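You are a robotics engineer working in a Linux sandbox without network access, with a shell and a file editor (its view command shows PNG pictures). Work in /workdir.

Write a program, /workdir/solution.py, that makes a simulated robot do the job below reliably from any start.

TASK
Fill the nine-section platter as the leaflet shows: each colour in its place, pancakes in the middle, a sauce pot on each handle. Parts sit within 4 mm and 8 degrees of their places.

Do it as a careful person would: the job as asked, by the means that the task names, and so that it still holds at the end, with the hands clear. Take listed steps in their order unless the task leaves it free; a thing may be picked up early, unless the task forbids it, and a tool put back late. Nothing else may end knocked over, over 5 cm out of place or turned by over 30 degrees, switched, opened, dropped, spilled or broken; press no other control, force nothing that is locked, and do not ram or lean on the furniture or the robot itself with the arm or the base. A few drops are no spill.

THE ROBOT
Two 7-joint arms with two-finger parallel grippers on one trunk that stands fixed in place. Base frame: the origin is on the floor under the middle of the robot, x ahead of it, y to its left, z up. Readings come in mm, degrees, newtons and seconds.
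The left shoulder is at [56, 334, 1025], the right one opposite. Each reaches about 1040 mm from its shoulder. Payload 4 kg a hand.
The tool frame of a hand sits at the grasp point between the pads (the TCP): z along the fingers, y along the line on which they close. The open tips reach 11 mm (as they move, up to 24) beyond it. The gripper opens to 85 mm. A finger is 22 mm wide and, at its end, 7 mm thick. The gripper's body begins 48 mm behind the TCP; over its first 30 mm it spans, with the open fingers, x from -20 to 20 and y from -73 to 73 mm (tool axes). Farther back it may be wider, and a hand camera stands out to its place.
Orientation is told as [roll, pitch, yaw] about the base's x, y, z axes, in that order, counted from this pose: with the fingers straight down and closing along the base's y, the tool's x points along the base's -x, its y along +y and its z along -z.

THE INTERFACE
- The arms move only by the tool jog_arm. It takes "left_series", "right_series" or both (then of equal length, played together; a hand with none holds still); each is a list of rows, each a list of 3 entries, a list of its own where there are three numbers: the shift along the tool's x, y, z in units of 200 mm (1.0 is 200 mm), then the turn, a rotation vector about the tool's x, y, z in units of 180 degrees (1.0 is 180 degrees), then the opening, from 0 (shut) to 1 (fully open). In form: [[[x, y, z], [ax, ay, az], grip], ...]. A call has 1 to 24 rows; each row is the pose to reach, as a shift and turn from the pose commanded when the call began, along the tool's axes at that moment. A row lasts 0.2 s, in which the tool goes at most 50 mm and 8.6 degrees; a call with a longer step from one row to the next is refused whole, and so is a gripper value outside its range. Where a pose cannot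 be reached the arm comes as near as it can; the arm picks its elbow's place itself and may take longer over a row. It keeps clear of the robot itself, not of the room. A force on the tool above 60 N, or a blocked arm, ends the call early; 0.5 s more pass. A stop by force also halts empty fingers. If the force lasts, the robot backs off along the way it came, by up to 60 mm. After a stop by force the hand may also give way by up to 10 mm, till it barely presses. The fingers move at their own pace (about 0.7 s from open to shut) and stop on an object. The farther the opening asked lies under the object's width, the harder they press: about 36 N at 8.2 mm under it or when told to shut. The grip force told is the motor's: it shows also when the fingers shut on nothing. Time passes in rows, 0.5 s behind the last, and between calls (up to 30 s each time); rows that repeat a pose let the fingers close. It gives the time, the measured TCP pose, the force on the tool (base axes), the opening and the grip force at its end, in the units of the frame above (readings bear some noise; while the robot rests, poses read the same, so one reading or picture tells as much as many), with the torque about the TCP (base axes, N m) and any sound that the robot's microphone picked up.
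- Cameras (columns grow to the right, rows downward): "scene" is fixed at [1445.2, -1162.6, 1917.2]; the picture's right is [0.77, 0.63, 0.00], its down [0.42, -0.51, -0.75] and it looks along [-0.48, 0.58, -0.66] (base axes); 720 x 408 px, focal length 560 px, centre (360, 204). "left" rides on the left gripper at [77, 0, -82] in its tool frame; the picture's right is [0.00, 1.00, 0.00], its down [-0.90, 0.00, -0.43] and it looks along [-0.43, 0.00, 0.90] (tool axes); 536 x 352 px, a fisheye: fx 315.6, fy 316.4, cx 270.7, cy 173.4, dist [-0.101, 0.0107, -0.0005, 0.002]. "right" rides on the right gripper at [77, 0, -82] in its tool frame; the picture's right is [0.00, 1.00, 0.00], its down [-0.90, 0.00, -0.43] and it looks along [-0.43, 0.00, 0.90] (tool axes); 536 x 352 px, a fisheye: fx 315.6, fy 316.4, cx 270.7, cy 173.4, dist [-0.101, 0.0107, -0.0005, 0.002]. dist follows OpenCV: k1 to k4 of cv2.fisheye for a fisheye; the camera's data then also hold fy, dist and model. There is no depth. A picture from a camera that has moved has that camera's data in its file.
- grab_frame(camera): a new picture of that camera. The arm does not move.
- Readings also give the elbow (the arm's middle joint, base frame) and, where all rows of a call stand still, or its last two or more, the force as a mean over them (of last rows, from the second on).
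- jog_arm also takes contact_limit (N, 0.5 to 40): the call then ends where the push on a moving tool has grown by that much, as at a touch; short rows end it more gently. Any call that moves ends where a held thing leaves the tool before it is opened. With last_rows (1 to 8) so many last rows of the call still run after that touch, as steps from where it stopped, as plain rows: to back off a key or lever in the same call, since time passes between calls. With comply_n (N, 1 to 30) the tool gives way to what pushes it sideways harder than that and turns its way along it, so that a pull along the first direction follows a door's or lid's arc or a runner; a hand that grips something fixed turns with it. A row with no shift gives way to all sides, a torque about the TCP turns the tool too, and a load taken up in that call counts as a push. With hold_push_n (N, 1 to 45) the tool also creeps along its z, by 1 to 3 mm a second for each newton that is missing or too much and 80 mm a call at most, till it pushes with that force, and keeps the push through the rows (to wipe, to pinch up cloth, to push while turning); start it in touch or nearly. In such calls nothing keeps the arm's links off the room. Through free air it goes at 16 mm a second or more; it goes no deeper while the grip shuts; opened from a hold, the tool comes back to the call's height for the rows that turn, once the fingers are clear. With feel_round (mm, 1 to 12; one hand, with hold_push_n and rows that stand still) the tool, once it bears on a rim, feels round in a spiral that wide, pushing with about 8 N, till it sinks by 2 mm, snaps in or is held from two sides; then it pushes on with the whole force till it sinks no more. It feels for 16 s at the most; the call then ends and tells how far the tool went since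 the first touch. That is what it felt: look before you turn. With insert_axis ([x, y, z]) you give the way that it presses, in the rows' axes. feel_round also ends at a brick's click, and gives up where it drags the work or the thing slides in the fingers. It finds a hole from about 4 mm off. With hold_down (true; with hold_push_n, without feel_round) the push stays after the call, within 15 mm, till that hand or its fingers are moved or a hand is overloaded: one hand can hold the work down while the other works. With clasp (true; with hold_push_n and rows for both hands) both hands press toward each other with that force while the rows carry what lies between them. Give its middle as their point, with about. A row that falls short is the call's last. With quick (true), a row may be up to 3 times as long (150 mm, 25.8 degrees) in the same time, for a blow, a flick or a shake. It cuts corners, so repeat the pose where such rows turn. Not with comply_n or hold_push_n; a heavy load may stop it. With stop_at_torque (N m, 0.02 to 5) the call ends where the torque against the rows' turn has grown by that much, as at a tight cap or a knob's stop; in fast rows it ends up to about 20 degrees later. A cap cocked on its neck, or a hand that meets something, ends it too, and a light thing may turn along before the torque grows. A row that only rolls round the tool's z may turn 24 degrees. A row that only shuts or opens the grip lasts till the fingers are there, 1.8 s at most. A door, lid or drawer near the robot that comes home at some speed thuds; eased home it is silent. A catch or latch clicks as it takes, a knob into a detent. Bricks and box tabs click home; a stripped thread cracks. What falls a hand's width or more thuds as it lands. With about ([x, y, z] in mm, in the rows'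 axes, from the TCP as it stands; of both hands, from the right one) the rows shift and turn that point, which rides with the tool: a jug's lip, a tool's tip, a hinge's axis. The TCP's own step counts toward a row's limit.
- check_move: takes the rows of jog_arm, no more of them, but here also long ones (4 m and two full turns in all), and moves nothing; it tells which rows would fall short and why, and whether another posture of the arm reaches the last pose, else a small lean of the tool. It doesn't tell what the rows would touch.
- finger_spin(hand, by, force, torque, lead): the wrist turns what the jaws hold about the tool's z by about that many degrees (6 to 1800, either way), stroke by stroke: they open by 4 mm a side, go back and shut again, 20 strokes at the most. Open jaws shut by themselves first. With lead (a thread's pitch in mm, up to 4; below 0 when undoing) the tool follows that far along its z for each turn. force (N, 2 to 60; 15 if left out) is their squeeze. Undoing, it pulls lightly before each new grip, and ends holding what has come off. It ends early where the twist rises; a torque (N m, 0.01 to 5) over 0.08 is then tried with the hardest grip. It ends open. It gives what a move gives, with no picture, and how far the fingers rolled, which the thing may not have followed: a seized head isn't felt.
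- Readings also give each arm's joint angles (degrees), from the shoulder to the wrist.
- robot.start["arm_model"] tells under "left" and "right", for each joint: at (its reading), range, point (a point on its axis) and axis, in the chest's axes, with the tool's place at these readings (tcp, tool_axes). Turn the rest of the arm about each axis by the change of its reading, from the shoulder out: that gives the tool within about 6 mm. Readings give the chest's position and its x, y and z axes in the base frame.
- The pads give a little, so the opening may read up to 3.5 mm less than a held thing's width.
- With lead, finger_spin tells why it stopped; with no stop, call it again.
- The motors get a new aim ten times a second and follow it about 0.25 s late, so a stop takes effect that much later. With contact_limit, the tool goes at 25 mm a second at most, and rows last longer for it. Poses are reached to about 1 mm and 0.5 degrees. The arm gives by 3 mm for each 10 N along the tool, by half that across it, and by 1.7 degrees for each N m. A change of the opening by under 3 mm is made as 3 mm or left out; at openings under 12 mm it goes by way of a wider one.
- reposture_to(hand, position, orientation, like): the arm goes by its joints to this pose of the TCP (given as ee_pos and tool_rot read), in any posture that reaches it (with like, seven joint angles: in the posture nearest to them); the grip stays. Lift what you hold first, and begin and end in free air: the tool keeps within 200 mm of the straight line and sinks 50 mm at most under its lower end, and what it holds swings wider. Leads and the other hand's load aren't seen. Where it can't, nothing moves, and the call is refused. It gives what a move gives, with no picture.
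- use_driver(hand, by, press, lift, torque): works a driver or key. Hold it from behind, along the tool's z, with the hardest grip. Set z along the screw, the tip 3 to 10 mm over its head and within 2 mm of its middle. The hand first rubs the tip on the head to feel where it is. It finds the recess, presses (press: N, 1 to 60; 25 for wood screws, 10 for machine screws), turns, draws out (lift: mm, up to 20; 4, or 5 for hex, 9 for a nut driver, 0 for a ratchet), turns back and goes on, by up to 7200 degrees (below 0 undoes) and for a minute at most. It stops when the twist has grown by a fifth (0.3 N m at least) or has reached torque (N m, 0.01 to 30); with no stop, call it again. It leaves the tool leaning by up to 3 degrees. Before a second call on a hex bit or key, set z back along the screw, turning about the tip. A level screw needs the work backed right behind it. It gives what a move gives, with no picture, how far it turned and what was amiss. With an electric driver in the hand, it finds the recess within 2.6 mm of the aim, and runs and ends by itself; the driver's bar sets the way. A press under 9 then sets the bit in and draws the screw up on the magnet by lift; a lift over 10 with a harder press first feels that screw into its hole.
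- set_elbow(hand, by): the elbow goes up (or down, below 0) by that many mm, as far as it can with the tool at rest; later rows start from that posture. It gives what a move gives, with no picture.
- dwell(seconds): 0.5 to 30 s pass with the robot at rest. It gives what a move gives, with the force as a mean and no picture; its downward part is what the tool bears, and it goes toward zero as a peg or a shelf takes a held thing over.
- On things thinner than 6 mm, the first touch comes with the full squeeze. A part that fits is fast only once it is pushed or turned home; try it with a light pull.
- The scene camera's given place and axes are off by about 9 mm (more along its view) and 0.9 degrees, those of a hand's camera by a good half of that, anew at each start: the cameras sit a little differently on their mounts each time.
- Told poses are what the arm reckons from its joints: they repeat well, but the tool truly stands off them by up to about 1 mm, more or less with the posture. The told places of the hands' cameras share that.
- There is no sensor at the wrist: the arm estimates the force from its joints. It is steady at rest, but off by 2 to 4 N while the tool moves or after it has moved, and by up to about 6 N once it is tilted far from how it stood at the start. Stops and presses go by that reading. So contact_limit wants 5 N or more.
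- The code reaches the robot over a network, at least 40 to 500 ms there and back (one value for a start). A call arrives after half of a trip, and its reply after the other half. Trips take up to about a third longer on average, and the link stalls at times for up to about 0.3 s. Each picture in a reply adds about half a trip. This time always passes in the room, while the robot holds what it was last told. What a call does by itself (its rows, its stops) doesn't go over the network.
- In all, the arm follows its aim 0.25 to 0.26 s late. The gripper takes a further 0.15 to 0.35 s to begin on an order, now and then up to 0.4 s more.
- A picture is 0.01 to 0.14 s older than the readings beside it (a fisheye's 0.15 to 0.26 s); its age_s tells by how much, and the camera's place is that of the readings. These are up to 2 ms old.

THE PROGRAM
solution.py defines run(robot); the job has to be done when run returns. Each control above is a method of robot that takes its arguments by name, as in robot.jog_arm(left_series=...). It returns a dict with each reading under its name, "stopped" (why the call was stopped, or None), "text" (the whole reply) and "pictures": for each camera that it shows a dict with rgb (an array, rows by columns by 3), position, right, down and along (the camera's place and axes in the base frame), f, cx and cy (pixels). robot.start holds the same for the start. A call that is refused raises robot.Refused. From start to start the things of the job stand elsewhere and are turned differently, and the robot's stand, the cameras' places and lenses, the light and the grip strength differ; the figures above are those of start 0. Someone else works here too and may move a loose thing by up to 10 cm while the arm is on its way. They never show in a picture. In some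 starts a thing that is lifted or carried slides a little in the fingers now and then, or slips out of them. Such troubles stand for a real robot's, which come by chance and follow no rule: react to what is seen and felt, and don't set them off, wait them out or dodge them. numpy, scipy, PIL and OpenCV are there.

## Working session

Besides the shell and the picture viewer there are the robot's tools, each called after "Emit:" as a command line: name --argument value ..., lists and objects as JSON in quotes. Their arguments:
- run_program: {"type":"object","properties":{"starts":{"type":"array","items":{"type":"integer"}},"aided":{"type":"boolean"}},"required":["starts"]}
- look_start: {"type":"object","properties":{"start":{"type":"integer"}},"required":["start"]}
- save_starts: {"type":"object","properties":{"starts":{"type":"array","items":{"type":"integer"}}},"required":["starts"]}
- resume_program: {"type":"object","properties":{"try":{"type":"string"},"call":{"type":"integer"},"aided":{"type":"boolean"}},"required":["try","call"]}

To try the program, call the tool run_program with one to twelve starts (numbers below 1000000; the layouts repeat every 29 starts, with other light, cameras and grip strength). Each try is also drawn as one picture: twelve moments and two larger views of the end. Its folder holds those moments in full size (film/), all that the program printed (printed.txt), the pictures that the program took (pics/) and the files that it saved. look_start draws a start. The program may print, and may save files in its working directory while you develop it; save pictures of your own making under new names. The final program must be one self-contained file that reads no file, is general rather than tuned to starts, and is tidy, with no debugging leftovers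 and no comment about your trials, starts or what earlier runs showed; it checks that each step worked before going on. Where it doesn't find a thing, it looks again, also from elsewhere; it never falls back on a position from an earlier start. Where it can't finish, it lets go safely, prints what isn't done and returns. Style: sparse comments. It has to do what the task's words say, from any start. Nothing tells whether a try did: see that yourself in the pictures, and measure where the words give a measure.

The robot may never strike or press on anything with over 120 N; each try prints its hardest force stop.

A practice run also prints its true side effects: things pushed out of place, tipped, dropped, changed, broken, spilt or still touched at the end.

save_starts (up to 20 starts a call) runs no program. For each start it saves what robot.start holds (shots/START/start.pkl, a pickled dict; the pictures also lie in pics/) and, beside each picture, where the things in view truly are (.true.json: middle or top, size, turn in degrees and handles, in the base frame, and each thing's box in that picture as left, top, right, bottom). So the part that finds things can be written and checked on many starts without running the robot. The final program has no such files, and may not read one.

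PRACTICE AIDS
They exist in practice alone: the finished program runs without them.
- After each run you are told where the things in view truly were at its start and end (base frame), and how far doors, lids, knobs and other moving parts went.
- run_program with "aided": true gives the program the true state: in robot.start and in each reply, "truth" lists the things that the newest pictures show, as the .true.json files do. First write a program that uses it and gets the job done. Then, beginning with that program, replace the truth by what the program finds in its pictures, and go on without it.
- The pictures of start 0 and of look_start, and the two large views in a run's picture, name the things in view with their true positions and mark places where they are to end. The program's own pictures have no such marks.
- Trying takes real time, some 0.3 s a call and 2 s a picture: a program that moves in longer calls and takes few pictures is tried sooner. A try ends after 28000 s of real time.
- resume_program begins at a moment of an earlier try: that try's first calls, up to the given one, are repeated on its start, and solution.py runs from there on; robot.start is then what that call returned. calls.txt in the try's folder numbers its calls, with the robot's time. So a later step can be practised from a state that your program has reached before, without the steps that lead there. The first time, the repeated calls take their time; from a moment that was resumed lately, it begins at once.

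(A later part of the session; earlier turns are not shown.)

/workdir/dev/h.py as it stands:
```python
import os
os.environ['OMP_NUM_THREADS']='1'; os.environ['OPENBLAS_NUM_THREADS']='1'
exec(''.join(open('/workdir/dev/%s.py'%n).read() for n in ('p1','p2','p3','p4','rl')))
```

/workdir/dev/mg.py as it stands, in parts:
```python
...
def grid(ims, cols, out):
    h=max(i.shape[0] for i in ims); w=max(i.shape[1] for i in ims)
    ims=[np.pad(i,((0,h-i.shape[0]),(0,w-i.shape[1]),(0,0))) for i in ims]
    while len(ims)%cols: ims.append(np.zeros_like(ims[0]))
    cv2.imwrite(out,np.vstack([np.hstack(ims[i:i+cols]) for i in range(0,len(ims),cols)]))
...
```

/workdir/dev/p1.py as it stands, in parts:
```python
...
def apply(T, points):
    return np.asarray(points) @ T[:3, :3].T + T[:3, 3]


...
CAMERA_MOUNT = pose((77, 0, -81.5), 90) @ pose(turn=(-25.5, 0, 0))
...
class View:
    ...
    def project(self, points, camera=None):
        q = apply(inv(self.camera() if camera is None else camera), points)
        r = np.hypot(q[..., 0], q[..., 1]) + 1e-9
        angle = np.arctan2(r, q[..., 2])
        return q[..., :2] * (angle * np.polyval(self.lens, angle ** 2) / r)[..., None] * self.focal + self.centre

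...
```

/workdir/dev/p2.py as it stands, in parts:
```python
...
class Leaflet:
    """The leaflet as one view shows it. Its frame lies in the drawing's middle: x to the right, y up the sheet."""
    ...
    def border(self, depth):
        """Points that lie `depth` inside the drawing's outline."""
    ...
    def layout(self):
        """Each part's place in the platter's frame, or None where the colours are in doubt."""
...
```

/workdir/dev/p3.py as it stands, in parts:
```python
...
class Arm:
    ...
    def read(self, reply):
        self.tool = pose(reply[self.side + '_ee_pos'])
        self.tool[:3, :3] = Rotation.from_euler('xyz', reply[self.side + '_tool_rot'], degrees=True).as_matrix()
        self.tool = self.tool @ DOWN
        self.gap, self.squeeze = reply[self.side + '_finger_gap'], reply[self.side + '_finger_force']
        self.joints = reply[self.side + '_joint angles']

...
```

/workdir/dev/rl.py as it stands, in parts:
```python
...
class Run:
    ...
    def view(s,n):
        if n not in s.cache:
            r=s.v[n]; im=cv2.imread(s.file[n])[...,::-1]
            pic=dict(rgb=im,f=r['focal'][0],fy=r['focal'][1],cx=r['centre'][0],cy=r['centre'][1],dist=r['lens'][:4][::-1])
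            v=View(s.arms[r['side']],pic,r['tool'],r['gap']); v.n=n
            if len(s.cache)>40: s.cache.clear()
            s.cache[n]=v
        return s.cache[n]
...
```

Emit:
run_program --starts '[120,151,182,212,242,272,302,333,363,394,424,455]'

```text
start 120: the program ran to its end; ended at 966 s after 440 calls; force stops 0; side effects: none; picture: runs/015_start120/film.png
truly, at the start (base frame, mm): lacquer platter middle [675.0, -34.0, 861.0], turned 93.0 degrees; cucumber dish middle [739.0, -365.0, 871.0], turned 92.0 degrees; egg yolk dish middle [653.0, -365.0, 871.0], turned -89.0 degrees; beef dish middle [653.0, -270.0, 871.0], turned -90.0 degrees; egg white dish middle [729.0, 442.0, 871.0], turned 88.0 degrees; red pepper dish middle [739.0, -460.0, 871.0], turned -87.0 degrees; mushroom dish middle [653.0, -460.0, 871.0], turned -94.0 degrees; carrot dish middle [643.0, 445.0, 871.0], turned 91.0 degrees; red cabbage dish middle [739.0, -270.0, 871.0], turned -90.0 degrees; eight-sided dish middle [734.0, 278.0, 877.0], turned -154.0 degrees; pancake stack middle [736.0, 363.0, 867.0], turned -91.0 degrees; mustard pot middle [654.0, 238.0, 868.0], turned -15.0 degrees; soy sauce pot middle [636.0, 362.0, 868.0], turned -91.0 degrees; small cream tray middle [684.0, 348.0, 856.0], turned -91.0 degrees; left island drawer middle [564.0, 287.0, 713.0], slid to 0.0 (shut 0.0, open 359.0); leaflet middle [696.0, -732.0, 983.0], turned -90.0 degrees
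truly, at the end (base frame, mm): lacquer platter middle [674.0, -31.0, 861.0], turned 93.0 degrees; cucumber dish middle [733.0, -28.0, 872.0], turned -87.0 degrees; egg yolk dish middle [714.0, 12.0, 872.0], turned -42.0 degrees; beef dish middle [672.0, 27.0, 872.0], turned 3.0 degrees; egg white dish middle [630.0, 8.0, 872.0], turned 48.0 degrees; red pepper dish middle [615.0, -34.0, 872.0], turned 93.0 degrees; mushroom dish middle [634.0, -75.0, 872.0], turned 138.0 degrees; carrot dish middle [677.0, -90.0, 872.0], turned -178.0 degrees; red cabbage dish middle [718.0, -71.0, 872.0], turned -132.0 degrees; eight-sided dish middle [674.0, -31.0, 878.0], turned -177.0 degrees; pancake stack middle [674.0, -31.0, 898.0], turned -119.0 degrees; mustard pot middle [668.0, 89.0, 869.0], turned -89.0 degrees; soy sauce pot middle [679.0, -152.0, 869.0], turned -164.0 degrees; small cream tray middle [684.0, 348.0, 856.0], turned -91.0 degrees; small green tray middle [696.0, -365.0, 856.0], turned -90.0 degrees; leaflet middle [696.0, -732.0, 983.0], turned -90.0 degrees
truly, parts that move: left island drawer slides from 0 (shut) to 359 (open) mm: 0 at the start, 0 to 0 on the way, 0 at the end; right island drawer slides from 0 (shut) to 359 (open) mm: 0 at the start, 0 to 0 on the way, 0 at the end; camping stove knob turns from 0 (shut) to 150 (open) degrees: 0 at the start, 0 to 0 on the way, 0 at the end; canister lever turns from 0 (shut) to 45 (open) degrees: 0 at the start, 0 to 0 on the way, 0 at the end; middle island drawer slides from 0 (shut) to 359 (open) mm: 0 at the start, 0 to 0 on the way, 0 at the end; rice cooker cook button slides from 0 (shut) to 3 (open) mm: -0 at the start, -0 to -0 on the way, -0 at the end; rice cooker cancel button slides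 from 0 (shut) to 3 (open) mm: -0 at the start, -0 to -0 on the way, -0 at the end; kitchen scale tare button slides from 0 (shut) to 2 (open) mm: -0 at the start, -0 to -0 on the way, -0 at the end
the right arm did not arrive: stopped in row 5 (right hand): the held thing left the tool; the commanded pose is now the measured one
pancakes: the grip missed
mustard: it is not in the fingers as it was
The platter is filled.

start 151: the program ran to its end; ended at 668 s after 284 calls; force stops 0; side effects: none; picture: runs/015_start151/film.png
truly, at the start (base frame, mm): lacquer platter middle [655.0, 53.0, 861.0], turned -67.0 degrees; cucumber dish middle [719.0, -298.0, 871.0], turned 96.0 degrees; egg yolk dish middle [633.0, -304.0, 871.0], turned -85.0 degrees; beef dish middle [627.0, -209.0, 871.0], turned -86.0 degrees; egg white dish middle [724.0, 497.0, 871.0], turned 93.0 degrees; red pepper dish middle [725.0, -393.0, 871.0], turned -83.0 degrees; mushroom dish middle [639.0, -399.0, 871.0], turned -90.0 degrees; carrot dish middle [641.0, 474.0, 871.0], turned 2.0 degrees; red cabbage dish middle [713.0, -203.0, 871.0], turned -86.0 degrees; eight-sided dish middle [722.0, 310.0, 877.0], turned -169.0 degrees; pancake stack middle [740.0, 398.0, 867.0], turned 175.0 degrees; mustard pot middle [637.0, 378.0, 868.0], turned -137.0 degrees; soy sauce pot middle [631.0, 290.0, 868.0], turned -129.0 degrees; leaflet middle [683.0, -683.0, 983.0], turned -89.0 degrees
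truly, at the end (base frame, mm): lacquer platter middle [656.0, 53.0, 861.0], turned -67.0 degrees; cucumber dish middle [601.0, 31.0, 872.0], turned 113.0 degrees; egg yolk dish middle [633.0, -1.0, 872.0], turned 157.0 degrees; beef dish middle [678.0, -1.0, 872.0], turned -158.0 degrees; egg white dish middle [710.0, 31.0, 872.0], turned -112.0 degrees; red pepper dish middle [711.0, 77.0, 872.0], turned -67.0 degrees; mushroom dish middle [679.0, 108.0, 872.0], turned -23.0 degrees; carrot dish middle [633.0, 108.0, 872.0], turned 23.0 degrees; red cabbage dish middle [601.0, 77.0, 872.0], turned 68.0 degrees; eight-sided dish middle [656.0, 53.0, 878.0], turned 157.0 degrees; pancake stack middle [655.0, 54.0, 898.0], turned 92.0 degrees; mustard pot middle [702.0, -59.0, 869.0], turned 170.0 degrees; soy sauce pot middle [610.0, 166.0, 869.0], turned 178.0 degrees; leaflet middle [683.0, -683.0, 983.0], turned -89.0 degrees; small cream tray middle [687.0, 399.0, 856.0], turned -86.0 degrees; small green tray middle [676.0, -301.0, 856.0], turned -86.0 degrees
truly, parts that move: right island drawer slides from 0 (shut) to 359 (open) mm: 0 at the start, 0 to 0 on the way, 0 at the end; kitchen scale tare button slides from 0 (shut) to 2 (open) mm: -0 at the start, -0 to -0 on the way, -0 at the end; camping stove knob turns from 0 (shut) to 150 (open) degrees: 0 at the start, 0 to 0 on the way, 0 at the end; canister lever turns from 0 (shut) to 45 (open) degrees: 0 at the start, 0 to 0 on the way, 0 at the end; middle island drawer slides from 0 (shut) to 359 (open) mm: 0 at the start, 0 to 0 on the way, 0 at the end; left island drawer slides from 0 (shut) to 359 (open) mm: 0 at the start, 0 to 0 on the way, 0 at the end; rice cooker cook button slides from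 0 (shut) to 3 (open) mm: -0 at the start, -0 to -0 on the way, -0 at the end; rice cooker cancel button slides from 0 (shut) to 3 (open) mm: -0 at the start, -0 to -0 on the way, -0 at the end
The platter is filled.

start 182: the program ran to its end; ended at 587 s after 290 calls; force stops 0; side effects: none; picture: runs/015_start182/film.png
truly, at the start (base frame, mm): lacquer platter middle [631.0, 64.0, 861.0], turned -169.0 degrees; cucumber dish middle [721.0, -282.0, 871.0], turned 93.0 degrees; egg yolk dish middle [634.0, -283.0, 871.0], turned -89.0 degrees; beef dish middle [634.0, -188.0, 871.0], turned -89.0 degrees; egg white dish middle [725.0, 500.0, 871.0], turned 88.0 degrees; red pepper dish middle [721.0, -377.0, 871.0], turned -86.0 degrees; mushroom dish middle [635.0, -378.0, 871.0], turned -93.0 degrees; carrot dish middle [639.0, 502.0, 871.0], turned 91.0 degrees; red cabbage dish middle [720.0, -187.0, 871.0], turned -89.0 degrees; eight-sided dish middle [728.0, 305.0, 877.0], turned -92.0 degrees; pancake stack middle [732.0, 421.0, 867.0], turned -92.0 degrees; mustard pot middle [654.0, 341.0, 868.0], turned -108.0 degrees; soy sauce pot middle [632.0, 419.0, 868.0], turned -92.0 degrees; leaflet middle [650.0, -672.0, 983.0], turned -97.0 degrees
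truly, at the end (base frame, mm): lacquer platter middle [631.0, 65.0, 861.0], turned -169.0 degrees; cucumber dish middle [621.0, 123.0, 872.0], turned 10.0 degrees; egg yolk dish middle [582.0, 98.0, 872.0], turned 56.0 degrees; beef dish middle [573.0, 54.0, 872.0], turned 101.0 degrees; egg white dish middle [598.0, 16.0, 872.0], turned 146.0 degrees; red pepper dish middle [642.0, 7.0, 872.0], turned -169.0 degrees; mushroom dish middle [680.0, 31.0, 872.0], turned -125.0 degrees; carrot dish middle [689.0, 75.0, 872.0], turned -80.0 degrees; red cabbage dish middle [665.0, 113.0, 872.0], turned -35.0 degrees; eight-sided dish middle [631.0, 65.0, 878.0], turned -124.0 degrees; pancake stack middle [631.0, 65.0, 898.0], turned -171.0 degrees; mustard pot middle [512.0, 42.0, 869.0], turned -112.0 degrees; soy sauce pot middle [750.0, 86.0, 869.0], turned -111.0 degrees; leaflet middle [650.0, -672.0, 983.0], turned -97.0 degrees; small cream tray middle [680.0, 406.0, 856.0], turned -92.0 degrees; small green tray middle [677.0, -282.0, 856.0], turned -89.0 degrees
truly, parts that move: right island drawer slides from 0 (shut) to 359 (open) mm: 0 at the start, 0 to 0 on the way, 0 at the end; kitchen scale tare button slides from 0 (shut) to 2 (open) mm: -0 at the start, -0 to -0 on the way, -0 at the end; camping stove knob turns from 0 (shut) to 150 (open) degrees: 0 at the start, 0 to 0 on the way, 0 at the end; canister lever turns from 0 (shut) to 45 (open) degrees: 0 at the start, 0 to 0 on the way, 0 at the end; middle island drawer slides from 0 (shut) to 359 (open) mm: 0 at the start, 0 to 0 on the way, 0 at the end; left island drawer slides from 0 (shut) to 359 (open) mm: 0 at the start, 0 to 0 on the way, 0 at the end; rice cooker cook button slides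 from 0 (shut) to 3 (open) mm: -0 at the start, -0 to -0 on the way, -0 at the end; rice cooker cancel button slides from 0 (shut) to 3 (open) mm: -0 at the start, -0 to -0 on the way, -0 at the end
The platter is filled.

start 212: the program ran to its end; ended at 677 s after 315 calls; force stops 0; side effects: none; picture: runs/015_start212/film.png
truly, at the start (base frame, mm): lacquer platter middle [615.0, 90.0, 861.0], turned -172.0 degrees; cucumber dish middle [711.0, -302.0, 871.0], turned 96.0 degrees; egg yolk dish middle [625.0, -308.0, 871.0], turned -85.0 degrees; beef dish middle [618.0, -213.0, 871.0], turned -86.0 degrees; egg white dish middle [736.0, 500.0, 871.0], turned 90.0 degrees; red pepper dish middle [717.0, -396.0, 871.0], turned -83.0 degrees; mushroom dish middle [631.0, -402.0, 871.0], turned -89.0 degrees; carrot dish middle [650.0, 500.0, 871.0], turned 93.0 degrees; red cabbage dish middle [704.0, -207.0, 871.0], turned -86.0 degrees; eight-sided dish middle [727.0, 321.0, 877.0], turned -104.0 degrees; pancake stack middle [746.0, 421.0, 867.0], turned -90.0 degrees; mustard pot middle [635.0, 327.0, 868.0], turned 82.0 degrees; soy sauce pot middle [635.0, 419.0, 868.0], turned -1.0 degrees
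truly, at the end (base frame, mm): lacquer platter middle [615.0, 91.0, 861.0], turned -172.0 degrees; cucumber dish middle [622.0, 32.0, 872.0], turned -172.0 degrees; egg yolk dish middle [662.0, 54.0, 872.0], turned -127.0 degrees; beef dish middle [673.0, 98.0, 872.0], turned -82.0 degrees; egg white dish middle [651.0, 138.0, 872.0], turned -37.0 degrees; red pepper dish middle [607.0, 150.0, 872.0], turned 8.0 degrees; mushroom dish middle [569.0, 127.0, 872.0], turned 53.0 degrees; carrot dish middle [556.0, 83.0, 872.0], turned 98.0 degrees; red cabbage dish middle [578.0, 44.0, 872.0], turned 142.0 degrees; eight-sided dish middle [615.0, 90.0, 878.0], turned -127.0 degrees; pancake stack middle [614.0, 90.0, 898.0], turned -141.0 degrees; mustard pot middle [734.0, 106.0, 869.0], turned 74.0 degrees; soy sauce pot middle [494.0, 74.0, 869.0], turned -23.0 degrees; leaflet middle [696.0, -682.0, 983.0], turned -90.0 degrees; small cream tray middle [694.0, 405.0, 856.0], turned -90.0 degrees; small green tray middle [668.0, -305.0, 856.0], turned -86.0 degrees
truly, parts that move: right island drawer slides from 0 (shut) to 359 (open) mm: 0 at the start, 0 to 0 on the way, 0 at the end; kitchen scale tare button slides from 0 (shut) to 2 (open) mm: -0 at the start, -0 to -0 on the way, -0 at the end; camping stove knob turns from 0 (shut) to 150 (open) degrees: 0 at the start, 0 to 0 on the way, 0 at the end; canister lever turns from 0 (shut) to 45 (open) degrees: 0 at the start, 0 to 0 on the way, 0 at the end; middle island drawer slides from 0 (shut) to 359 (open) mm: 0 at the start, 0 to 0 on the way, 0 at the end; left island drawer slides from 0 (shut) to 359 (open) mm: 0 at the start, 0 to 0 on the way, 0 at the end; rice cooker cook button slides from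 0 (shut) to 3 (open) mm: -0 at the start, -0 to -0 on the way, -0 at the end; rice cooker cancel button slides from 0 (shut) to 3 (open) mm: -0 at the start, -0 to -0 on the way, -0 at the end
mustard: not between the fingers
The platter is filled.

start 242: the program ran to its end; ended at 647 s after 307 calls; force stops 0; side effects: none; picture: runs/015_start242/film.png
truly, at the start (base frame, mm): lacquer platter middle [624.0, 104.0, 861.0], turned -170.0 degrees; cucumber dish middle [704.0, -283.0, 871.0], turned 96.0 degrees; egg yolk dish middle [618.0, -289.0, 871.0], turned -85.0 degrees; beef dish middle [610.0, -195.0, 871.0], turned -85.0 degrees; egg white dish middle [711.0, 505.0, 871.0], turned 95.0 degrees; red pepper dish middle [711.0, -377.0, 871.0], turned -82.0 degrees; mushroom dish middle [625.0, -384.0, 871.0], turned -89.0 degrees; carrot dish middle [626.0, 498.0, 871.0], turned 98.0 degrees; red cabbage dish middle [696.0, -188.0, 871.0], turned -85.0 degrees; eight-sided dish middle [736.0, 346.0, 877.0], turned -35.0 degrees; pancake stack middle [727.0, 427.0, 867.0], turned -85.0 degrees; mustard pot middle [643.0, 318.0, 868.0], turned 78.0 degrees; soy sauce pot middle [625.0, 383.0, 868.0], turned -87.0 degrees
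truly, at the end (base frame, mm): lacquer platter middle [624.0, 102.0, 861.0], turned -171.0 degrees; cucumber dish middle [632.0, 43.0, 872.0], turned -171.0 degrees; egg yolk dish middle [671.0, 67.0, 872.0], turned -126.0 degrees; beef dish middle [682.0, 111.0, 872.0], turned -81.0 degrees; egg white dish middle [658.0, 149.0, 872.0], turned -36.0 degrees; red pepper dish middle [615.0, 160.0, 872.0], turned 9.0 degrees; mushroom dish middle [576.0, 137.0, 872.0], turned 54.0 degrees; carrot dish middle [565.0, 93.0, 872.0], turned 99.0 degrees; red cabbage dish middle [589.0, 54.0, 872.0], turned 144.0 degrees; eight-sided dish middle [624.0, 101.0, 878.0], turned 10.0 degrees; pancake stack middle [623.0, 102.0, 898.0], turned -136.0 degrees; mustard pot middle [743.0, 120.0, 869.0], turned 87.0 degrees; soy sauce pot middle [503.0, 83.0, 869.0], turned -94.0 degrees; leaflet middle [671.0, -668.0, 983.0], turned -87.0 degrees; small cream tray middle [677.0, 407.0, 856.0], turned -85.0 degrees; small green tray middle [661.0, -286.0, 856.0], turned -86.0 degrees
truly, parts that move: right island drawer slides from 0 (shut) to 359 (open) mm: 0 at the start, 0 to 0 on the way, 0 at the end; kitchen scale tare button slides from 0 (shut) to 2 (open) mm: -0 at the start, -0 to -0 on the way, -0 at the end; camping stove knob turns from 0 (shut) to 150 (open) degrees: 0 at the start, 0 to 0 on the way, 0 at the end; canister lever turns from 0 (shut) to 45 (open) degrees: 0 at the start, 0 to 0 on the way, 0 at the end; middle island drawer slides from 0 (shut) to 359 (open) mm: 0 at the start, 0 to 0 on the way, 0 at the end; left island drawer slides from 0 (shut) to 359 (open) mm: 0 at the start, 0 to 0 on the way, 0 at the end; rice cooker cook button slides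 from 0 (shut) to 3 (open) mm: -0 at the start, -0 to -0 on the way, -0 at the end; rice cooker cancel button slides from 0 (shut) to 3 (open) mm: -0 at the start, -0 to -0 on the way, -0 at the end
The platter is filled.

start 272: the program ran to its end; ended at 896 s after 398 calls; force stops 0; side effects: none; picture: runs/015_start272/film.png
truly, at the start (base frame, mm): lacquer platter middle [695.0, 91.0, 861.0], turned -92.0 degrees; cucumber dish middle [739.0, -265.0, 871.0], turned 92.0 degrees; egg yolk dish middle [653.0, -265.0, 871.0], turned -89.0 degrees; beef dish middle [653.0, -170.0, 871.0], turned -90.0 degrees; egg white dish middle [721.0, 550.0, 871.0], turned 88.0 degrees; red pepper dish middle [739.0, -360.0, 871.0], turned -87.0 degrees; mushroom dish middle [653.0, -360.0, 871.0], turned -94.0 degrees; carrot dish middle [635.0, 552.0, 871.0], turned 91.0 degrees; red cabbage dish middle [739.0, -170.0, 871.0], turned -90.0 degrees; eight-sided dish middle [724.0, 355.0, 877.0], turned -92.0 degrees; pancake stack middle [687.0, 433.0, 867.0], turned 162.0 degrees; mustard pot middle [620.0, 477.0, 868.0], turned 85.0 degrees; soy sauce pot middle [625.0, 360.0, 868.0], turned 93.0 degrees; leaflet middle [696.0, -632.0, 983.0], turned -90.0 degrees
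truly, at the end (base frame, mm): lacquer platter middle [689.0, 96.0, 861.0], turned -93.0 degrees; cucumber dish middle [630.0, 99.0, 872.0], turned 87.0 degrees; egg yolk dish middle [644.0, 56.0, 872.0], turned 132.0 degrees; beef dish middle [686.0, 37.0, 872.0], turned 177.0 degrees; egg white dish middle [728.0, 51.0, 872.0], turned -138.0 degrees; red pepper dish middle [748.0, 93.0, 872.0], turned -93.0 degrees; mushroom dish middle [733.0, 136.0, 872.0], turned -48.0 degrees; carrot dish middle [693.0, 155.0, 872.0], turned -3.0 degrees; red cabbage dish middle [649.0, 140.0, 872.0], turned 43.0 degrees; eight-sided dish middle [689.0, 96.0, 878.0], turned -138.0 degrees; pancake stack middle [688.0, 97.0, 898.0], turned 114.0 degrees; mustard pot middle [682.0, -25.0, 869.0], turned -8.0 degrees; soy sauce pot middle [694.0, 218.0, 869.0], turned 16.0 degrees; leaflet middle [696.0, -632.0, 983.0], turned -90.0 degrees; small cream tray middle [676.0, 456.0, 856.0], turned -92.0 degrees
truly, parts that move: right island drawer slides from 0 (shut) to 359 (open) mm: 0 at the start, 0 to 0 on the way, 0 at the end; kitchen scale tare button slides from 0 (shut) to 2 (open) mm: -0 at the start, -0 to -0 on the way, -0 at the end; camping stove knob turns from 0 (shut) to 150 (open) degrees: 0 at the start, 0 to 0 on the way, 0 at the end; canister lever turns from 0 (shut) to 45 (open) degrees: 0 at the start, 0 to 0 on the way, 0 at the end; middle island drawer slides from 0 (shut) to 359 (open) mm: 0 at the start, 0 to 0 on the way, 0 at the end; left island drawer slides from 0 (shut) to 359 (open) mm: 0 at the start, 0 to 0 on the way, 0 at the end; rice cooker cook button slides from 0 (shut) to 3 (open) mm: -0 at the start, -0 to -0 on the way, -0 at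 the end; rice cooker cancel button slides from 0 (shut) to 3 (open) mm: -0 at the start, -0 to -0 on the way, -0 at the end
cucumber: no way to take it to its place
cucumber: no way to take it to its place
cucumber: no way to take it to its place
cucumber: no way to take it to its place
cucumber: no way to take it to its place
cucumber: no way to take it to its place
cucumber: no way to take it to its place
Not in place: cucumber

start 302: the program ran to its end; ended at 76 s after 24 calls; force stops 0; side effects: none; picture: runs/015_start302/film.png
truly, at the start (base frame, mm): lacquer platter middle [664.0, -40.0, 861.0], turned 8.0 degrees; cucumber dish middle [717.0, -368.0, 871.0], turned 87.0 degrees; egg yolk dish middle [632.0, -360.0, 871.0], turned -94.0 degrees; beef dish middle [640.0, -266.0, 871.0], turned -95.0 degrees; egg white dish middle [719.0, 400.0, 871.0], turned 92.0 degrees; red pepper dish middle [709.0, -463.0, 871.0], turned -92.0 degrees; mushroom dish middle [623.0, -455.0, 871.0], turned -99.0 degrees; carrot dish middle [634.0, 396.0, 871.0], turned 95.0 degrees; red cabbage dish middle [726.0, -273.0, 871.0], turned -95.0 degrees; eight-sided dish middle [737.0, 206.0, 877.0], turned -87.0 degrees; pancake stack middle [732.0, 322.0, 867.0], turned -87.0 degrees; mustard pot middle [657.0, 253.0, 868.0], turned -83.0 degrees; soy sauce pot middle [633.0, 313.0, 868.0], turned -87.0 degrees
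truly, at the end (base frame, mm): lacquer platter middle [664.0, -40.0, 861.0], turned 8.0 degrees; cucumber dish middle [717.0, -368.0, 871.0], turned 87.0 degrees; egg yolk dish middle [632.0, -360.0, 871.0], turned -94.0 degrees; beef dish middle [640.0, -266.0, 871.0], turned -95.0 degrees; egg white dish middle [719.0, 400.0, 871.0], turned 92.0 degrees; red pepper dish middle [709.0, -463.0, 871.0], turned -92.0 degrees; mushroom dish middle [623.0, -455.0, 871.0], turned -99.0 degrees; carrot dish middle [634.0, 396.0, 871.0], turned 95.0 degrees; red cabbage dish middle [726.0, -273.0, 871.0], turned -95.0 degrees; eight-sided dish middle [737.0, 206.0, 877.0], turned -87.0 degrees; pancake stack middle [732.0, 322.0, 867.0], turned -87.0 degrees; mustard pot middle [657.0, 253.0, 868.0], turned -83.0 degrees; soy sauce pot middle [633.0, 313.0, 868.0], turned -87.0 degrees; small green tray middle [675.0, -364.0, 856.0], turned -95.0 degrees; small cream tray middle [681.0, 303.0, 856.0], turned -87.0 degrees; leaflet middle [667.0, -774.0, 983.0], turned -92.0 degrees
truly, parts that move: right island drawer slides from 0 (shut) to 359 (open) mm: 0 at the start, 0 to 0 on the way, 0 at the end; middle island drawer slides from 0 (shut) to 359 (open) mm: 0 at the start, 0 to 0 on the way, 0 at the end
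the leaflet could not be read
Not in place: beef, egg yolk, cucumber, red cabbage, carrot, mushroom, red pepper, egg white, eight-sided dish, pancakes, mustard, soy

start 333: the program ran to its end; ended at 597 s after 301 calls; force stops 0; side effects: none; picture: runs/015_start333/film.png
truly, at the start (base frame, mm): lacquer platter middle [649.0, 18.0, 861.0], turned 160.0 degrees; cucumber dish middle [722.0, -287.0, 871.0], turned 96.0 degrees; egg yolk dish middle [636.0, -293.0, 871.0], turned -85.0 degrees; beef dish middle [629.0, -198.0, 871.0], turned -85.0 degrees; egg white dish middle [718.0, 503.0, 871.0], turned 94.0 degrees; red pepper dish middle [728.0, -381.0, 871.0], turned -82.0 degrees; mushroom dish middle [643.0, -388.0, 871.0], turned -89.0 degrees; carrot dish middle [632.0, 496.0, 871.0], turned 97.0 degrees; red cabbage dish middle [715.0, -192.0, 871.0], turned -85.0 degrees; eight-sided dish middle [740.0, 309.0, 877.0], turned -86.0 degrees; pancake stack middle [733.0, 425.0, 867.0], turned -86.0 degrees; mustard pot middle [677.0, 295.0, 868.0], turned -177.0 degrees; soy sauce pot middle [633.0, 413.0, 868.0], turned -86.0 degrees; small green tray middle [679.0, -290.0, 856.0], turned -86.0 degrees
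truly, at the end (base frame, mm): lacquer platter middle [649.0, 18.0, 861.0], turned 160.0 degrees; cucumber dish middle [628.0, -38.0, 872.0], turned 160.0 degrees; egg yolk dish middle [674.0, -36.0, 872.0], turned -155.0 degrees; beef dish middle [704.0, -2.0, 872.0], turned -110.0 degrees; egg white dish middle [702.0, 44.0, 872.0], turned -65.0 degrees; red pepper dish middle [669.0, 74.0, 872.0], turned -20.0 degrees; mushroom dish middle [624.0, 72.0, 872.0], turned 24.0 degrees; carrot dish middle [593.0, 39.0, 872.0], turned 70.0 degrees; red cabbage dish middle [595.0, -7.0, 872.0], turned 115.0 degrees; eight-sided dish middle [649.0, 19.0, 878.0], turned -65.0 degrees; pancake stack middle [649.0, 19.0, 898.0], turned -137.0 degrees; mustard pot middle [763.0, -23.0, 869.0], turned 163.0 degrees; soy sauce pot middle [535.0, 60.0, 869.0], turned -136.0 degrees; leaflet middle [673.0, -675.0, 983.0], turned -90.0 degrees; small cream tray middle [682.0, 405.0, 856.0], turned -86.0 degrees; small green tray middle [679.0, -290.0, 856.0], turned -86.0 degrees
truly, parts that move: right island drawer slides from 0 (shut) to 359 (open) mm: 0 at the start, 0 to 0 on the way, 0 at the end; kitchen scale tare button slides from 0 (shut) to 2 (open) mm: -0 at the start, -0 to -0 on the way, -0 at the end; camping stove knob turns from 0 (shut) to 150 (open) degrees: 0 at the start, 0 to 0 on the way, 0 at the end; canister lever turns from 0 (shut) to 45 (open) degrees: 0 at the start, 0 to 0 on the way, 0 at the end; middle island drawer slides from 0 (shut) to 359 (open) mm: 0 at the start, 0 to 0 on the way, 0 at the end; left island drawer slides from 0 (shut) to 359 (open) mm: 0 at the start, 0 to 0 on the way, 0 at the end; rice cooker cook button slides from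 0 (shut) to 3 (open) mm: -0 at the start, -0 to -0 on the way, -0 at the end; rice cooker cancel button slides from 0 (shut) to 3 (open) mm: -0 at the start, -0 to -0 on the way, -0 at the end
The platter is filled.

start 363: the program ran to its end; ended at 685 s after 318 calls; force stops 0; side effects: none; picture: runs/015_start363/film.png
truly, at the start (base frame, mm): lacquer platter middle [601.0, 24.0, 861.0], turned -20.0 degrees; cucumber dish middle [724.0, -332.0, 871.0], turned 95.0 degrees; egg yolk dish middle [638.0, -337.0, 871.0], turned -86.0 degrees; beef dish middle [632.0, -242.0, 871.0], turned -86.0 degrees; egg white dish middle [721.0, 456.0, 871.0], turned 92.0 degrees; red pepper dish middle [729.0, -427.0, 871.0], turned -83.0 degrees; mushroom dish middle [643.0, -432.0, 871.0], turned -90.0 degrees; carrot dish middle [635.0, 452.0, 871.0], turned 96.0 degrees; red cabbage dish middle [718.0, -237.0, 871.0], turned -86.0 degrees; eight-sided dish middle [739.0, 262.0, 877.0], turned -87.0 degrees; pancake stack middle [734.0, 378.0, 867.0], turned -87.0 degrees; mustard pot middle [656.0, 237.0, 868.0], turned -147.0 degrees; soy sauce pot middle [676.0, 350.0, 868.0], turned -180.0 degrees; leaflet middle [642.0, -717.0, 983.0], turned -95.0 degrees
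truly, at the end (base frame, mm): lacquer platter middle [603.0, 25.0, 861.0], turned -20.0 degrees; cucumber dish middle [582.0, -31.0, 872.0], turned 160.0 degrees; egg yolk dish middle [628.0, -28.0, 872.0], turned -155.0 degrees; beef dish middle [659.0, 5.0, 872.0], turned -110.0 degrees; egg white dish middle [656.0, 50.0, 872.0], turned -65.0 degrees; red pepper dish middle [623.0, 81.0, 872.0], turned -20.0 degrees; mushroom dish middle [578.0, 79.0, 872.0], turned 25.0 degrees; carrot dish middle [547.0, 45.0, 872.0], turned 70.0 degrees; red cabbage dish middle [549.0, 0.0, 872.0], turned 115.0 degrees; eight-sided dish middle [603.0, 25.0, 878.0], turned -110.0 degrees; pancake stack middle [602.0, 25.0, 898.0], turned -122.0 degrees; mustard pot middle [716.0, -15.0, 869.0], turned -145.0 degrees; soy sauce pot middle [489.0, 66.0, 869.0], turned 145.0 degrees; leaflet middle [642.0, -717.0, 983.0], turned -95.0 degrees; small cream tray middle [682.0, 359.0, 856.0], turned -87.0 degrees; small green tray middle [681.0, -335.0, 856.0], turned -87.0 degrees
truly, parts that move: right island drawer slides from 0 (shut) to 359 (open) mm: 0 at the start, 0 to 0 on the way, 0 at the end; camping stove knob turns from 0 (shut) to 150 (open) degrees: 0 at the start, 0 to 0 on the way, 0 at the end; canister lever turns from 0 (shut) to 45 (open) degrees: 0 at the start, 0 to 0 on the way, 0 at the end; middle island drawer slides from 0 (shut) to 359 (open) mm: 0 at the start, 0 to 0 on the way, 0 at the end; left island drawer slides from 0 (shut) to 359 (open) mm: 0 at the start, 0 to 0 on the way, 0 at the end; rice cooker cook button slides from 0 (shut) to 3 (open) mm: -0 at the start, -0 to -0 on the way, -0 at the end; rice cooker cancel button slides from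 0 (shut) to 3 (open) mm: -0 at the start, -0 to -0 on the way, -0 at the end; kitchen scale tare button slides from 0 (shut) to 2 (open) mm: -0 at the start, -0 to -0 on the way, -0 at the end
mustard: it did not come up
The platter is filled.

start 394: the program ran to its end; ended at 711 s after 360 calls; force stops 0; side effects: none; picture: runs/015_start394/film.png
truly, at the start (base frame, mm): lacquer platter middle [607.0, 65.0, 861.0], turned 165.0 degrees; cucumber dish middle [715.0, -276.0, 871.0], turned 89.0 degrees; egg yolk dish middle [621.0, -271.0, 871.0], turned -101.0 degrees; beef dish middle [634.0, -177.0, 871.0], turned -92.0 degrees; egg white dish middle [734.0, 496.0, 871.0], turned 88.0 degrees; red pepper dish middle [710.0, -371.0, 871.0], turned -89.0 degrees; mushroom dish middle [625.0, -367.0, 871.0], turned -96.0 degrees; carrot dish middle [648.0, 498.0, 871.0], turned 91.0 degrees; red cabbage dish middle [728.0, -165.0, 871.0], turned 158.0 degrees; eight-sided dish middle [738.0, 301.0, 877.0], turned -91.0 degrees; pancake stack middle [728.0, 389.0, 867.0], turned 35.0 degrees; mustard pot middle [662.0, 318.0, 868.0], turned -8.0 degrees; soy sauce pot middle [638.0, 403.0, 868.0], turned 6.0 degrees; small green tray middle [672.0, -274.0, 856.0], turned -93.0 degrees; middle island drawer middle [564.0, -150.0, 713.0], slid to 0.0 (shut 0.0, open 359.0)
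truly, at the end (base frame, mm): lacquer platter middle [607.0, 67.0, 861.0], turned 165.0 degrees; cucumber dish middle [591.0, 10.0, 872.0], turned 165.0 degrees; egg yolk dish middle [636.0, 15.0, 872.0], turned -150.0 degrees; beef dish middle [664.0, 51.0, 872.0], turned -105.0 degrees; egg white dish middle [658.0, 96.0, 872.0], turned -60.0 degrees; red pepper dish middle [622.0, 124.0, 872.0], turned -15.0 degrees; mushroom dish middle [577.0, 118.0, 872.0], turned 30.0 degrees; carrot dish middle [550.0, 82.0, 872.0], turned 75.0 degrees; red cabbage dish middle [555.0, 37.0, 872.0], turned 120.0 degrees; eight-sided dish middle [608.0, 66.0, 878.0], turned -60.0 degrees; pancake stack middle [610.0, 69.0, 898.0], turned -5.0 degrees; mustard pot middle [723.0, 34.0, 869.0], turned -23.0 degrees; soy sauce pot middle [489.0, 98.0, 869.0], turned -37.0 degrees; leaflet middle [638.0, -676.0, 983.0], turned -92.0 degrees; small cream tray middle [689.0, 402.0, 856.0], turned -91.0 degrees; small green tray middle [672.0, -274.0, 856.0], turned -93.0 degrees
truly, parts that move: middle island drawer slides from 0 (shut) to 359 (open) mm: 0 at the start, 0 to 0 on the way, 0 at the end; right island drawer slides from 0 (shut) to 359 (open) mm: 0 at the start, 0 to 0 on the way, 0 at the end; kitchen scale tare button slides from 0 (shut) to 2 (open) mm: -0 at the start, -0 to -0 on the way, -0 at the end; camping stove knob turns from 0 (shut) to 150 (open) degrees: 0 at the start, 0 to 0 on the way, 0 at the end; canister lever turns from 0 (shut) to 45 (open) degrees: 0 at the start, 0 to 0 on the way, 0 at the end; left island drawer slides from 0 (shut) to 359 (open) mm: 0 at the start, 0 to 0 on the way, 0 at the end; rice cooker cook button slides from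 0 (shut) to 3 (open) mm: -0 at the start, -0 to -0 on the way, -0 at the end; rice cooker cancel button slides from 0 (shut) to 3 (open) mm: -0 at the start, -0 to -0 on the way, -0 at the end
the left arm did not arrive: stopped in row 13 (left hand): the held thing left the tool; the commanded pose is now the measured one
pancakes: no way to take it to its place
pancakes: no way to take it to its place
pancakes: no way to take it to its place
pancakes: no way to take it to its place
pancakes: no way to take it to its place
pancakes: no way to take it to its place
pancakes: no way to take it to its place
The platter is filled.

start 424: the program ran to its end; ended at 741 s after 376 calls; force stops 0; side effects: none; picture: runs/015_start424/film.png
truly, at the start (base frame, mm): lacquer platter middle [630.0, 43.0, 861.0], turned -62.0 degrees; cucumber dish middle [739.0, -315.0, 871.0], turned 92.0 degrees; egg yolk dish middle [653.0, -315.0, 871.0], turned -89.0 degrees; beef dish middle [653.0, -220.0, 871.0], turned -90.0 degrees; egg white dish middle [721.0, 498.0, 871.0], turned 93.0 degrees; red pepper dish middle [729.0, -403.0, 871.0], turned -98.0 degrees; mushroom dish middle [653.0, -410.0, 871.0], turned -94.0 degrees; carrot dish middle [635.0, 493.0, 871.0], turned 96.0 degrees; red cabbage dish middle [739.0, -220.0, 871.0], turned -90.0 degrees; eight-sided dish middle [740.0, 303.0, 877.0], turned -87.0 degrees; pancake stack middle [734.0, 419.0, 867.0], turned -87.0 degrees; mustard pot middle [647.0, 311.0, 868.0], turned -109.0 degrees; soy sauce pot middle [617.0, 412.0, 868.0], turned -95.0 degrees; small green tray middle [696.0, -315.0, 856.0], turned -90.0 degrees; middle island drawer middle [564.0, -150.0, 713.0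], slid to 0.0 (shut 0.0, open 359.0); canister lever middle [829.0, -63.0, 912.0], turned to 0.0 degrees (shut 0.0, open 45.0)
truly, at the end (base frame, mm): lacquer platter middle [630.0, 43.0, 861.0], turned -63.0 degrees; cucumber dish middle [578.0, 16.0, 872.0], turned 117.0 degrees; egg yolk dish middle [611.0, -14.0, 872.0], turned 162.0 degrees; beef dish middle [657.0, -10.0, 872.0], turned -153.0 degrees; egg white dish middle [686.0, 24.0, 872.0], turned -108.0 degrees; red pepper dish middle [683.0, 69.0, 872.0], turned -63.0 degrees; mushroom dish middle [649.0, 99.0, 872.0], turned -19.0 degrees; carrot dish middle [604.0, 96.0, 872.0], turned 27.0 degrees; red cabbage dish middle [573.0, 62.0, 872.0], turned 72.0 degrees; eight-sided dish middle [629.0, 42.0, 878.0], turned -108.0 degrees; pancake stack middle [629.0, 43.0, 898.0], turned -135.0 degrees; mustard pot middle [685.0, -65.0, 869.0], turned -157.0 degrees; soy sauce pot middle [574.0, 152.0, 869.0], turned -158.0 degrees; leaflet middle [696.0, -682.0, 983.0], turned -90.0 degrees; small cream tray middle [683.0, 400.0, 856.0], turned -87.0 degrees; small green tray middle [696.0, -315.0, 856.0], turned -90.0 degrees
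truly, parts that move: middle island drawer slides from 0 (shut) to 359 (open) mm: 0 at the start, 0 to 0 on the way, 0 at the end; canister lever turns from 0 (shut) to 45 (open) degrees: 0 at the start, 0 to 0 on the way, 0 at the end; right island drawer slides from 0 (shut) to 359 (open) mm: 0 at the start, 0 to 0 on the way, 0 at the end; camping stove knob turns from 0 (shut) to 150 (open) degrees: 0 at the start, 0 to 0 on the way, 0 at the end; kitchen scale tare button slides from 0 (shut) to 2 (open) mm: -0 at the start, -0 to -0 on the way, -0 at the end; left island drawer slides from 0 (shut) to 359 (open) mm: 0 at the start, 0 to 0 on the way, 0 at the end; rice cooker cook button slides from 0 (shut) to 3 (open) mm: -0 at the start, -0 to -0 on the way, -0 at the end; rice cooker cancel button slides from 0 (shut) to 3 (open) mm: -0 at the start, -0 to -0 on the way, -0 at the end
cucumber: not between the fingers
mushroom: no way to take it to its place
mushroom: no way to take it to its place
mushroom: no way to take it to its place
egg white: it is not in the fingers as it was
The platter is filled.

start 455: the program ran to its end; ended at 589 s after 291 calls; force stops 0; side effects: none; picture: runs/015_start455/film.png
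truly, at the start (base frame, mm): lacquer platter middle [702.0, 78.0, 861.0], turned 83.0 degrees; cucumber dish middle [728.0, -302.0, 871.0], turned 90.0 degrees; egg yolk dish middle [642.0, -299.0, 871.0], turned -91.0 degrees; beef dish middle [644.0, -205.0, 871.0], turned -91.0 degrees; egg white dish middle [726.0, 496.0, 871.0], turned 86.0 degrees; red pepper dish middle [725.0, -397.0, 871.0], turned -88.0 degrees; mushroom dish middle [639.0, -394.0, 871.0], turned -95.0 degrees; carrot dish middle [640.0, 502.0, 871.0], turned 89.0 degrees; red cabbage dish middle [730.0, -207.0, 871.0], turned -91.0 degrees; eight-sided dish middle [721.0, 301.0, 877.0], turned -94.0 degrees; pancake stack middle [730.0, 417.0, 867.0], turned -94.0 degrees; mustard pot middle [648.0, 345.0, 868.0], turned 33.0 degrees; soy sauce pot middle [630.0, 419.0, 868.0], turned -94.0 degrees; small green tray middle [685.0, -301.0, 856.0], turned -92.0 degrees; canister lever middle [829.0, -63.0, 912.0], turned to 0.0 degrees (shut 0.0, open 45.0); camping stove knob middle [835.0, -120.0, 900.0], turned to 0.0 degrees (shut 0.0, open 150.0)
truly, at the end (base frame, mm): lacquer platter middle [703.0, 79.0, 861.0], turned 83.0 degrees; cucumber dish middle [644.0, 86.0, 872.0], turned 84.0 degrees; egg yolk dish middle [656.0, 42.0, 872.0], turned 128.0 degrees; beef dish middle [695.0, 20.0, 872.0], turned 173.0 degrees; egg white dish middle [740.0, 33.0, 872.0], turned -142.0 degrees; red pepper dish middle [762.0, 73.0, 872.0], turned -97.0 degrees; mushroom dish middle [749.0, 116.0, 872.0], turned -52.0 degrees; carrot dish middle [710.0, 138.0, 872.0], turned -7.0 degrees; red cabbage dish middle [667.0, 125.0, 872.0], turned 38.0 degrees; eight-sided dish middle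 [703.0, 79.0, 878.0], turned -141.0 degrees; pancake stack middle [703.0, 80.0, 898.0], turned -176.0 degrees; mustard pot middle [688.0, -41.0, 869.0], turned -49.0 degrees; soy sauce pot middle [717.0, 200.0, 869.0], turned 170.0 degrees; small cream tray middle [677.0, 404.0, 856.0], turned -94.0 degrees; leaflet middle [696.0, -682.0, 983.0], turned -90.0 degrees; small green tray middle [685.0, -301.0, 856.0], turned -92.0 degrees
truly, parts that move: canister lever turns from 0 (shut) to 45 (open) degrees: 0 at the start, 0 to 0 on the way, 0 at the end; camping stove knob turns from 0 (shut) to 150 (open) degrees: 0 at the start, 0 to 0 on the way, 0 at the end; right island drawer slides from 0 (shut) to 359 (open) mm: 0 at the start, 0 to 0 on the way, 0 at the end; kitchen scale tare button slides from 0 (shut) to 2 (open) mm: -0 at the start, -0 to -0 on the way, -0 at the end; rice cooker cook button slides from 0 (shut) to 3 (open) mm: -0 at the start, -0 to -0 on the way, -0 at the end; rice cooker cancel button slides from 0 (shut) to 3 (open) mm: -0 at the start, -0 to -0 on the way, -0 at the end; canister cover turns from 0 (shut) to 88 (open) degrees: -0 at the start, -0 to -0 on the way, -0 at the end
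The platter is filled.
```

```bash
cd /workdir; cat > dev/u9.py <<'E'
exec(open('/workdir/dev/h.py').read())
ims=[]
for p in sys.argv[1:]:
    R=Run(p)
    for n in list(R.v)[:3 if '302' in p else 1]:
        v=R.view(n); v.arm.mount=CAMERA_MOUNT
        L=Leaflet(v,850); print(p,n,'q %.2f'%L.quality,L.T[:3,3],L.layout() is not None)
        im=v.rgb[...,::-1].astype(np.uint8).copy()
        for q in v.project(apply(L.T,L.border(0))): cv2.circle(im,tuple(np.round(q).astype(int)),1,(0,255,0),-1)
        ims.append(im)
grid(ims,3,'/workdir/v/a.png')
E
python3 dev/u9.py 015_start302; f(){ sed -E 's/ +/ /g; s/ j3.*stopped/ stopped/; s/ j3.*//' | cut -c1-${1:-150} | grep -v " look "; }; for s in 120 212 363 394 424; do echo == $s; grep -E "TROUBLE|left the t|find_near" runs/015_start$s/trace.txt | grep -v "no way" | f 140; done
```

```text
015_start302 4 q 0.97 [ 637.22 -773.53  967.22] False
015_start302 6 q 0.55 [ 645.29 -772.5   963.79] True
015_start302 8 q 1.00 [ 635.54 -774.66  969.21] False
== 120
 71 171 r jog (681.4 -159.5 927.4|-112.2 t0.3) gap 51.4 0.0 F [0.3, -0.8, -0.7] stopped in row 5 (right hand): the held thing left the tool;
 71 171 TROUBLE the right arm did not arrive: stopped in row 5 (right hand): the held thing left the tool; the commanded pose is now the mea
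 83 193 find_near red cabbage True (719.8 -229.9 860.4|-10.8 t9.6)
219 481 TROUBLE pancakes: the grip missed
258 560 find_near eight-sided dish True (585.7 -21.9 856.4|-87.0 t0.0)
268 586 l jog 15 (652.8 238.1 942.2|165.2 t0.3) gap 36.8 0.1 F [-0.7, 1.1, -2.4] stopped in row 8 (left hand): the held thing left the tool;
270 589 TROUBLE mustard: it is not in the fingers as it was
284 623 find_near mustard False (578.0 99.4 903.6|108.4 t0.1)
291 642 find_near mustard False (578.0 99.4 903.6|108.4 t0.1)
353 768 find_near mustard True (644.8 212.3 856.7|0.1 t20.4)
405 878 find_near eight-sided dish True (585.5 -22.0 856.3|-86.9 t0.0)
437 954 find_near eight-sided dish True (674.0 -30.7 856.4|-87.6 t0.0)
== 212
213 471 l jog (744.1 420.8 895.0|-164.8 t5.1) gap 41.7 1.9 F [-0.3, -1.5, 3.7] stopped in row 1 (left hand): the held thing left the tool; i
228 497 TROUBLE mustard: not between the fingers
282 594 find_near eight-sided dish True (555.3 40.4 856.3|-171.7 t0.0)
313 666 find_near eight-sided dish True (615.1 90.4 856.1|-171.9 t0.0)
== 363
217 480 l jog 15 (734.7 377.5 894.8|-180.0 t0.1) gap 42.0 2.6 F [-3.2, 0.3, -1.7] stopped in row 1 (left hand): the held thing left the tool
232 507 l jog 15 (652.3 237.2 923.6|164.9 t12.3) gap 36.9 0.0 F [-1.5, -0.8, -2.2] stopped in row 5 (left hand): the held thing left the too
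232 507 TROUBLE mustard: it did not come up
241 524 find_near mustard True (661.2 239.6 852.2|-0.0 t0.0)
288 616 find_near eight-sided dish True (562.7 15.1 855.8|160.3 t0.0)
316 674 find_near eight-sided dish True (603.1 24.5 855.8|159.9 t0.0)
== 394
217 449 l jog (567.4 38.3 954.5|150.8 t0.4) gap 40.9 0.0 F [3.4, 1.6, 0.2] stopped in row 13 (left hand): the held thing left the tool; is n
217 449 TROUBLE the left arm did not arrive: stopped in row 13 (left hand): the held thing left the tool; the commanded pose is now the meas
227 464 find_near pancakes True (587.5 81.5 891.1|-0.0 t0.0)
235 484 r jog (585.5 78.4 930.5|-134.9 t0.3) gap 43.0 10.0 F [-0.1, -0.2, 1.9] stopped in row 1 (right hand): the held thing left the tool; 
236 485 r jog (585.6 78.4 930.3|-134.9 t0.3) gap 42.7 8.6 F [0.4, 0.0, 1.5] stopped in row 1 (right hand): the held thing left the tool; is 
331 650 find_near eight-sided dish True (568.0 35.3 855.6|164.8 t0.0)
358 701 find_near eight-sided dish True (607.2 65.9 856.1|164.9 t0.0)
== 424
100 224 TROUBLE cucumber: not between the fingers
158 331 l jog 15 (721.5 497.6 952.2|-88.3 t0.1) gap 49.9 0.0 F [0.7, 0.2, -0.4] stopped in row 9 (left hand): the held thing left the tool; 
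161 338 TROUBLE egg white: it is not in the fingers as it was
175 364 find_near egg white False (632.9 -15.2 915.1|-17.4 t0.4)
182 382 find_near egg white False (632.9 -15.2 915.1|-17.4 t0.4)
291 584 l jog 15 (734.4 419.2 895.2|-164.9 t0.2) gap 41.6 1.9 F [0.5, -0.5, -0.7] stopped in row 1 (left hand): the held thing left the tool
347 678 find_near eight-sided dish True (571.9 3.3 856.1|117.7 t0.0)
374 730 find_near eight-sided dish True (629.4 42.1 856.5|116.5 t0.0)
```

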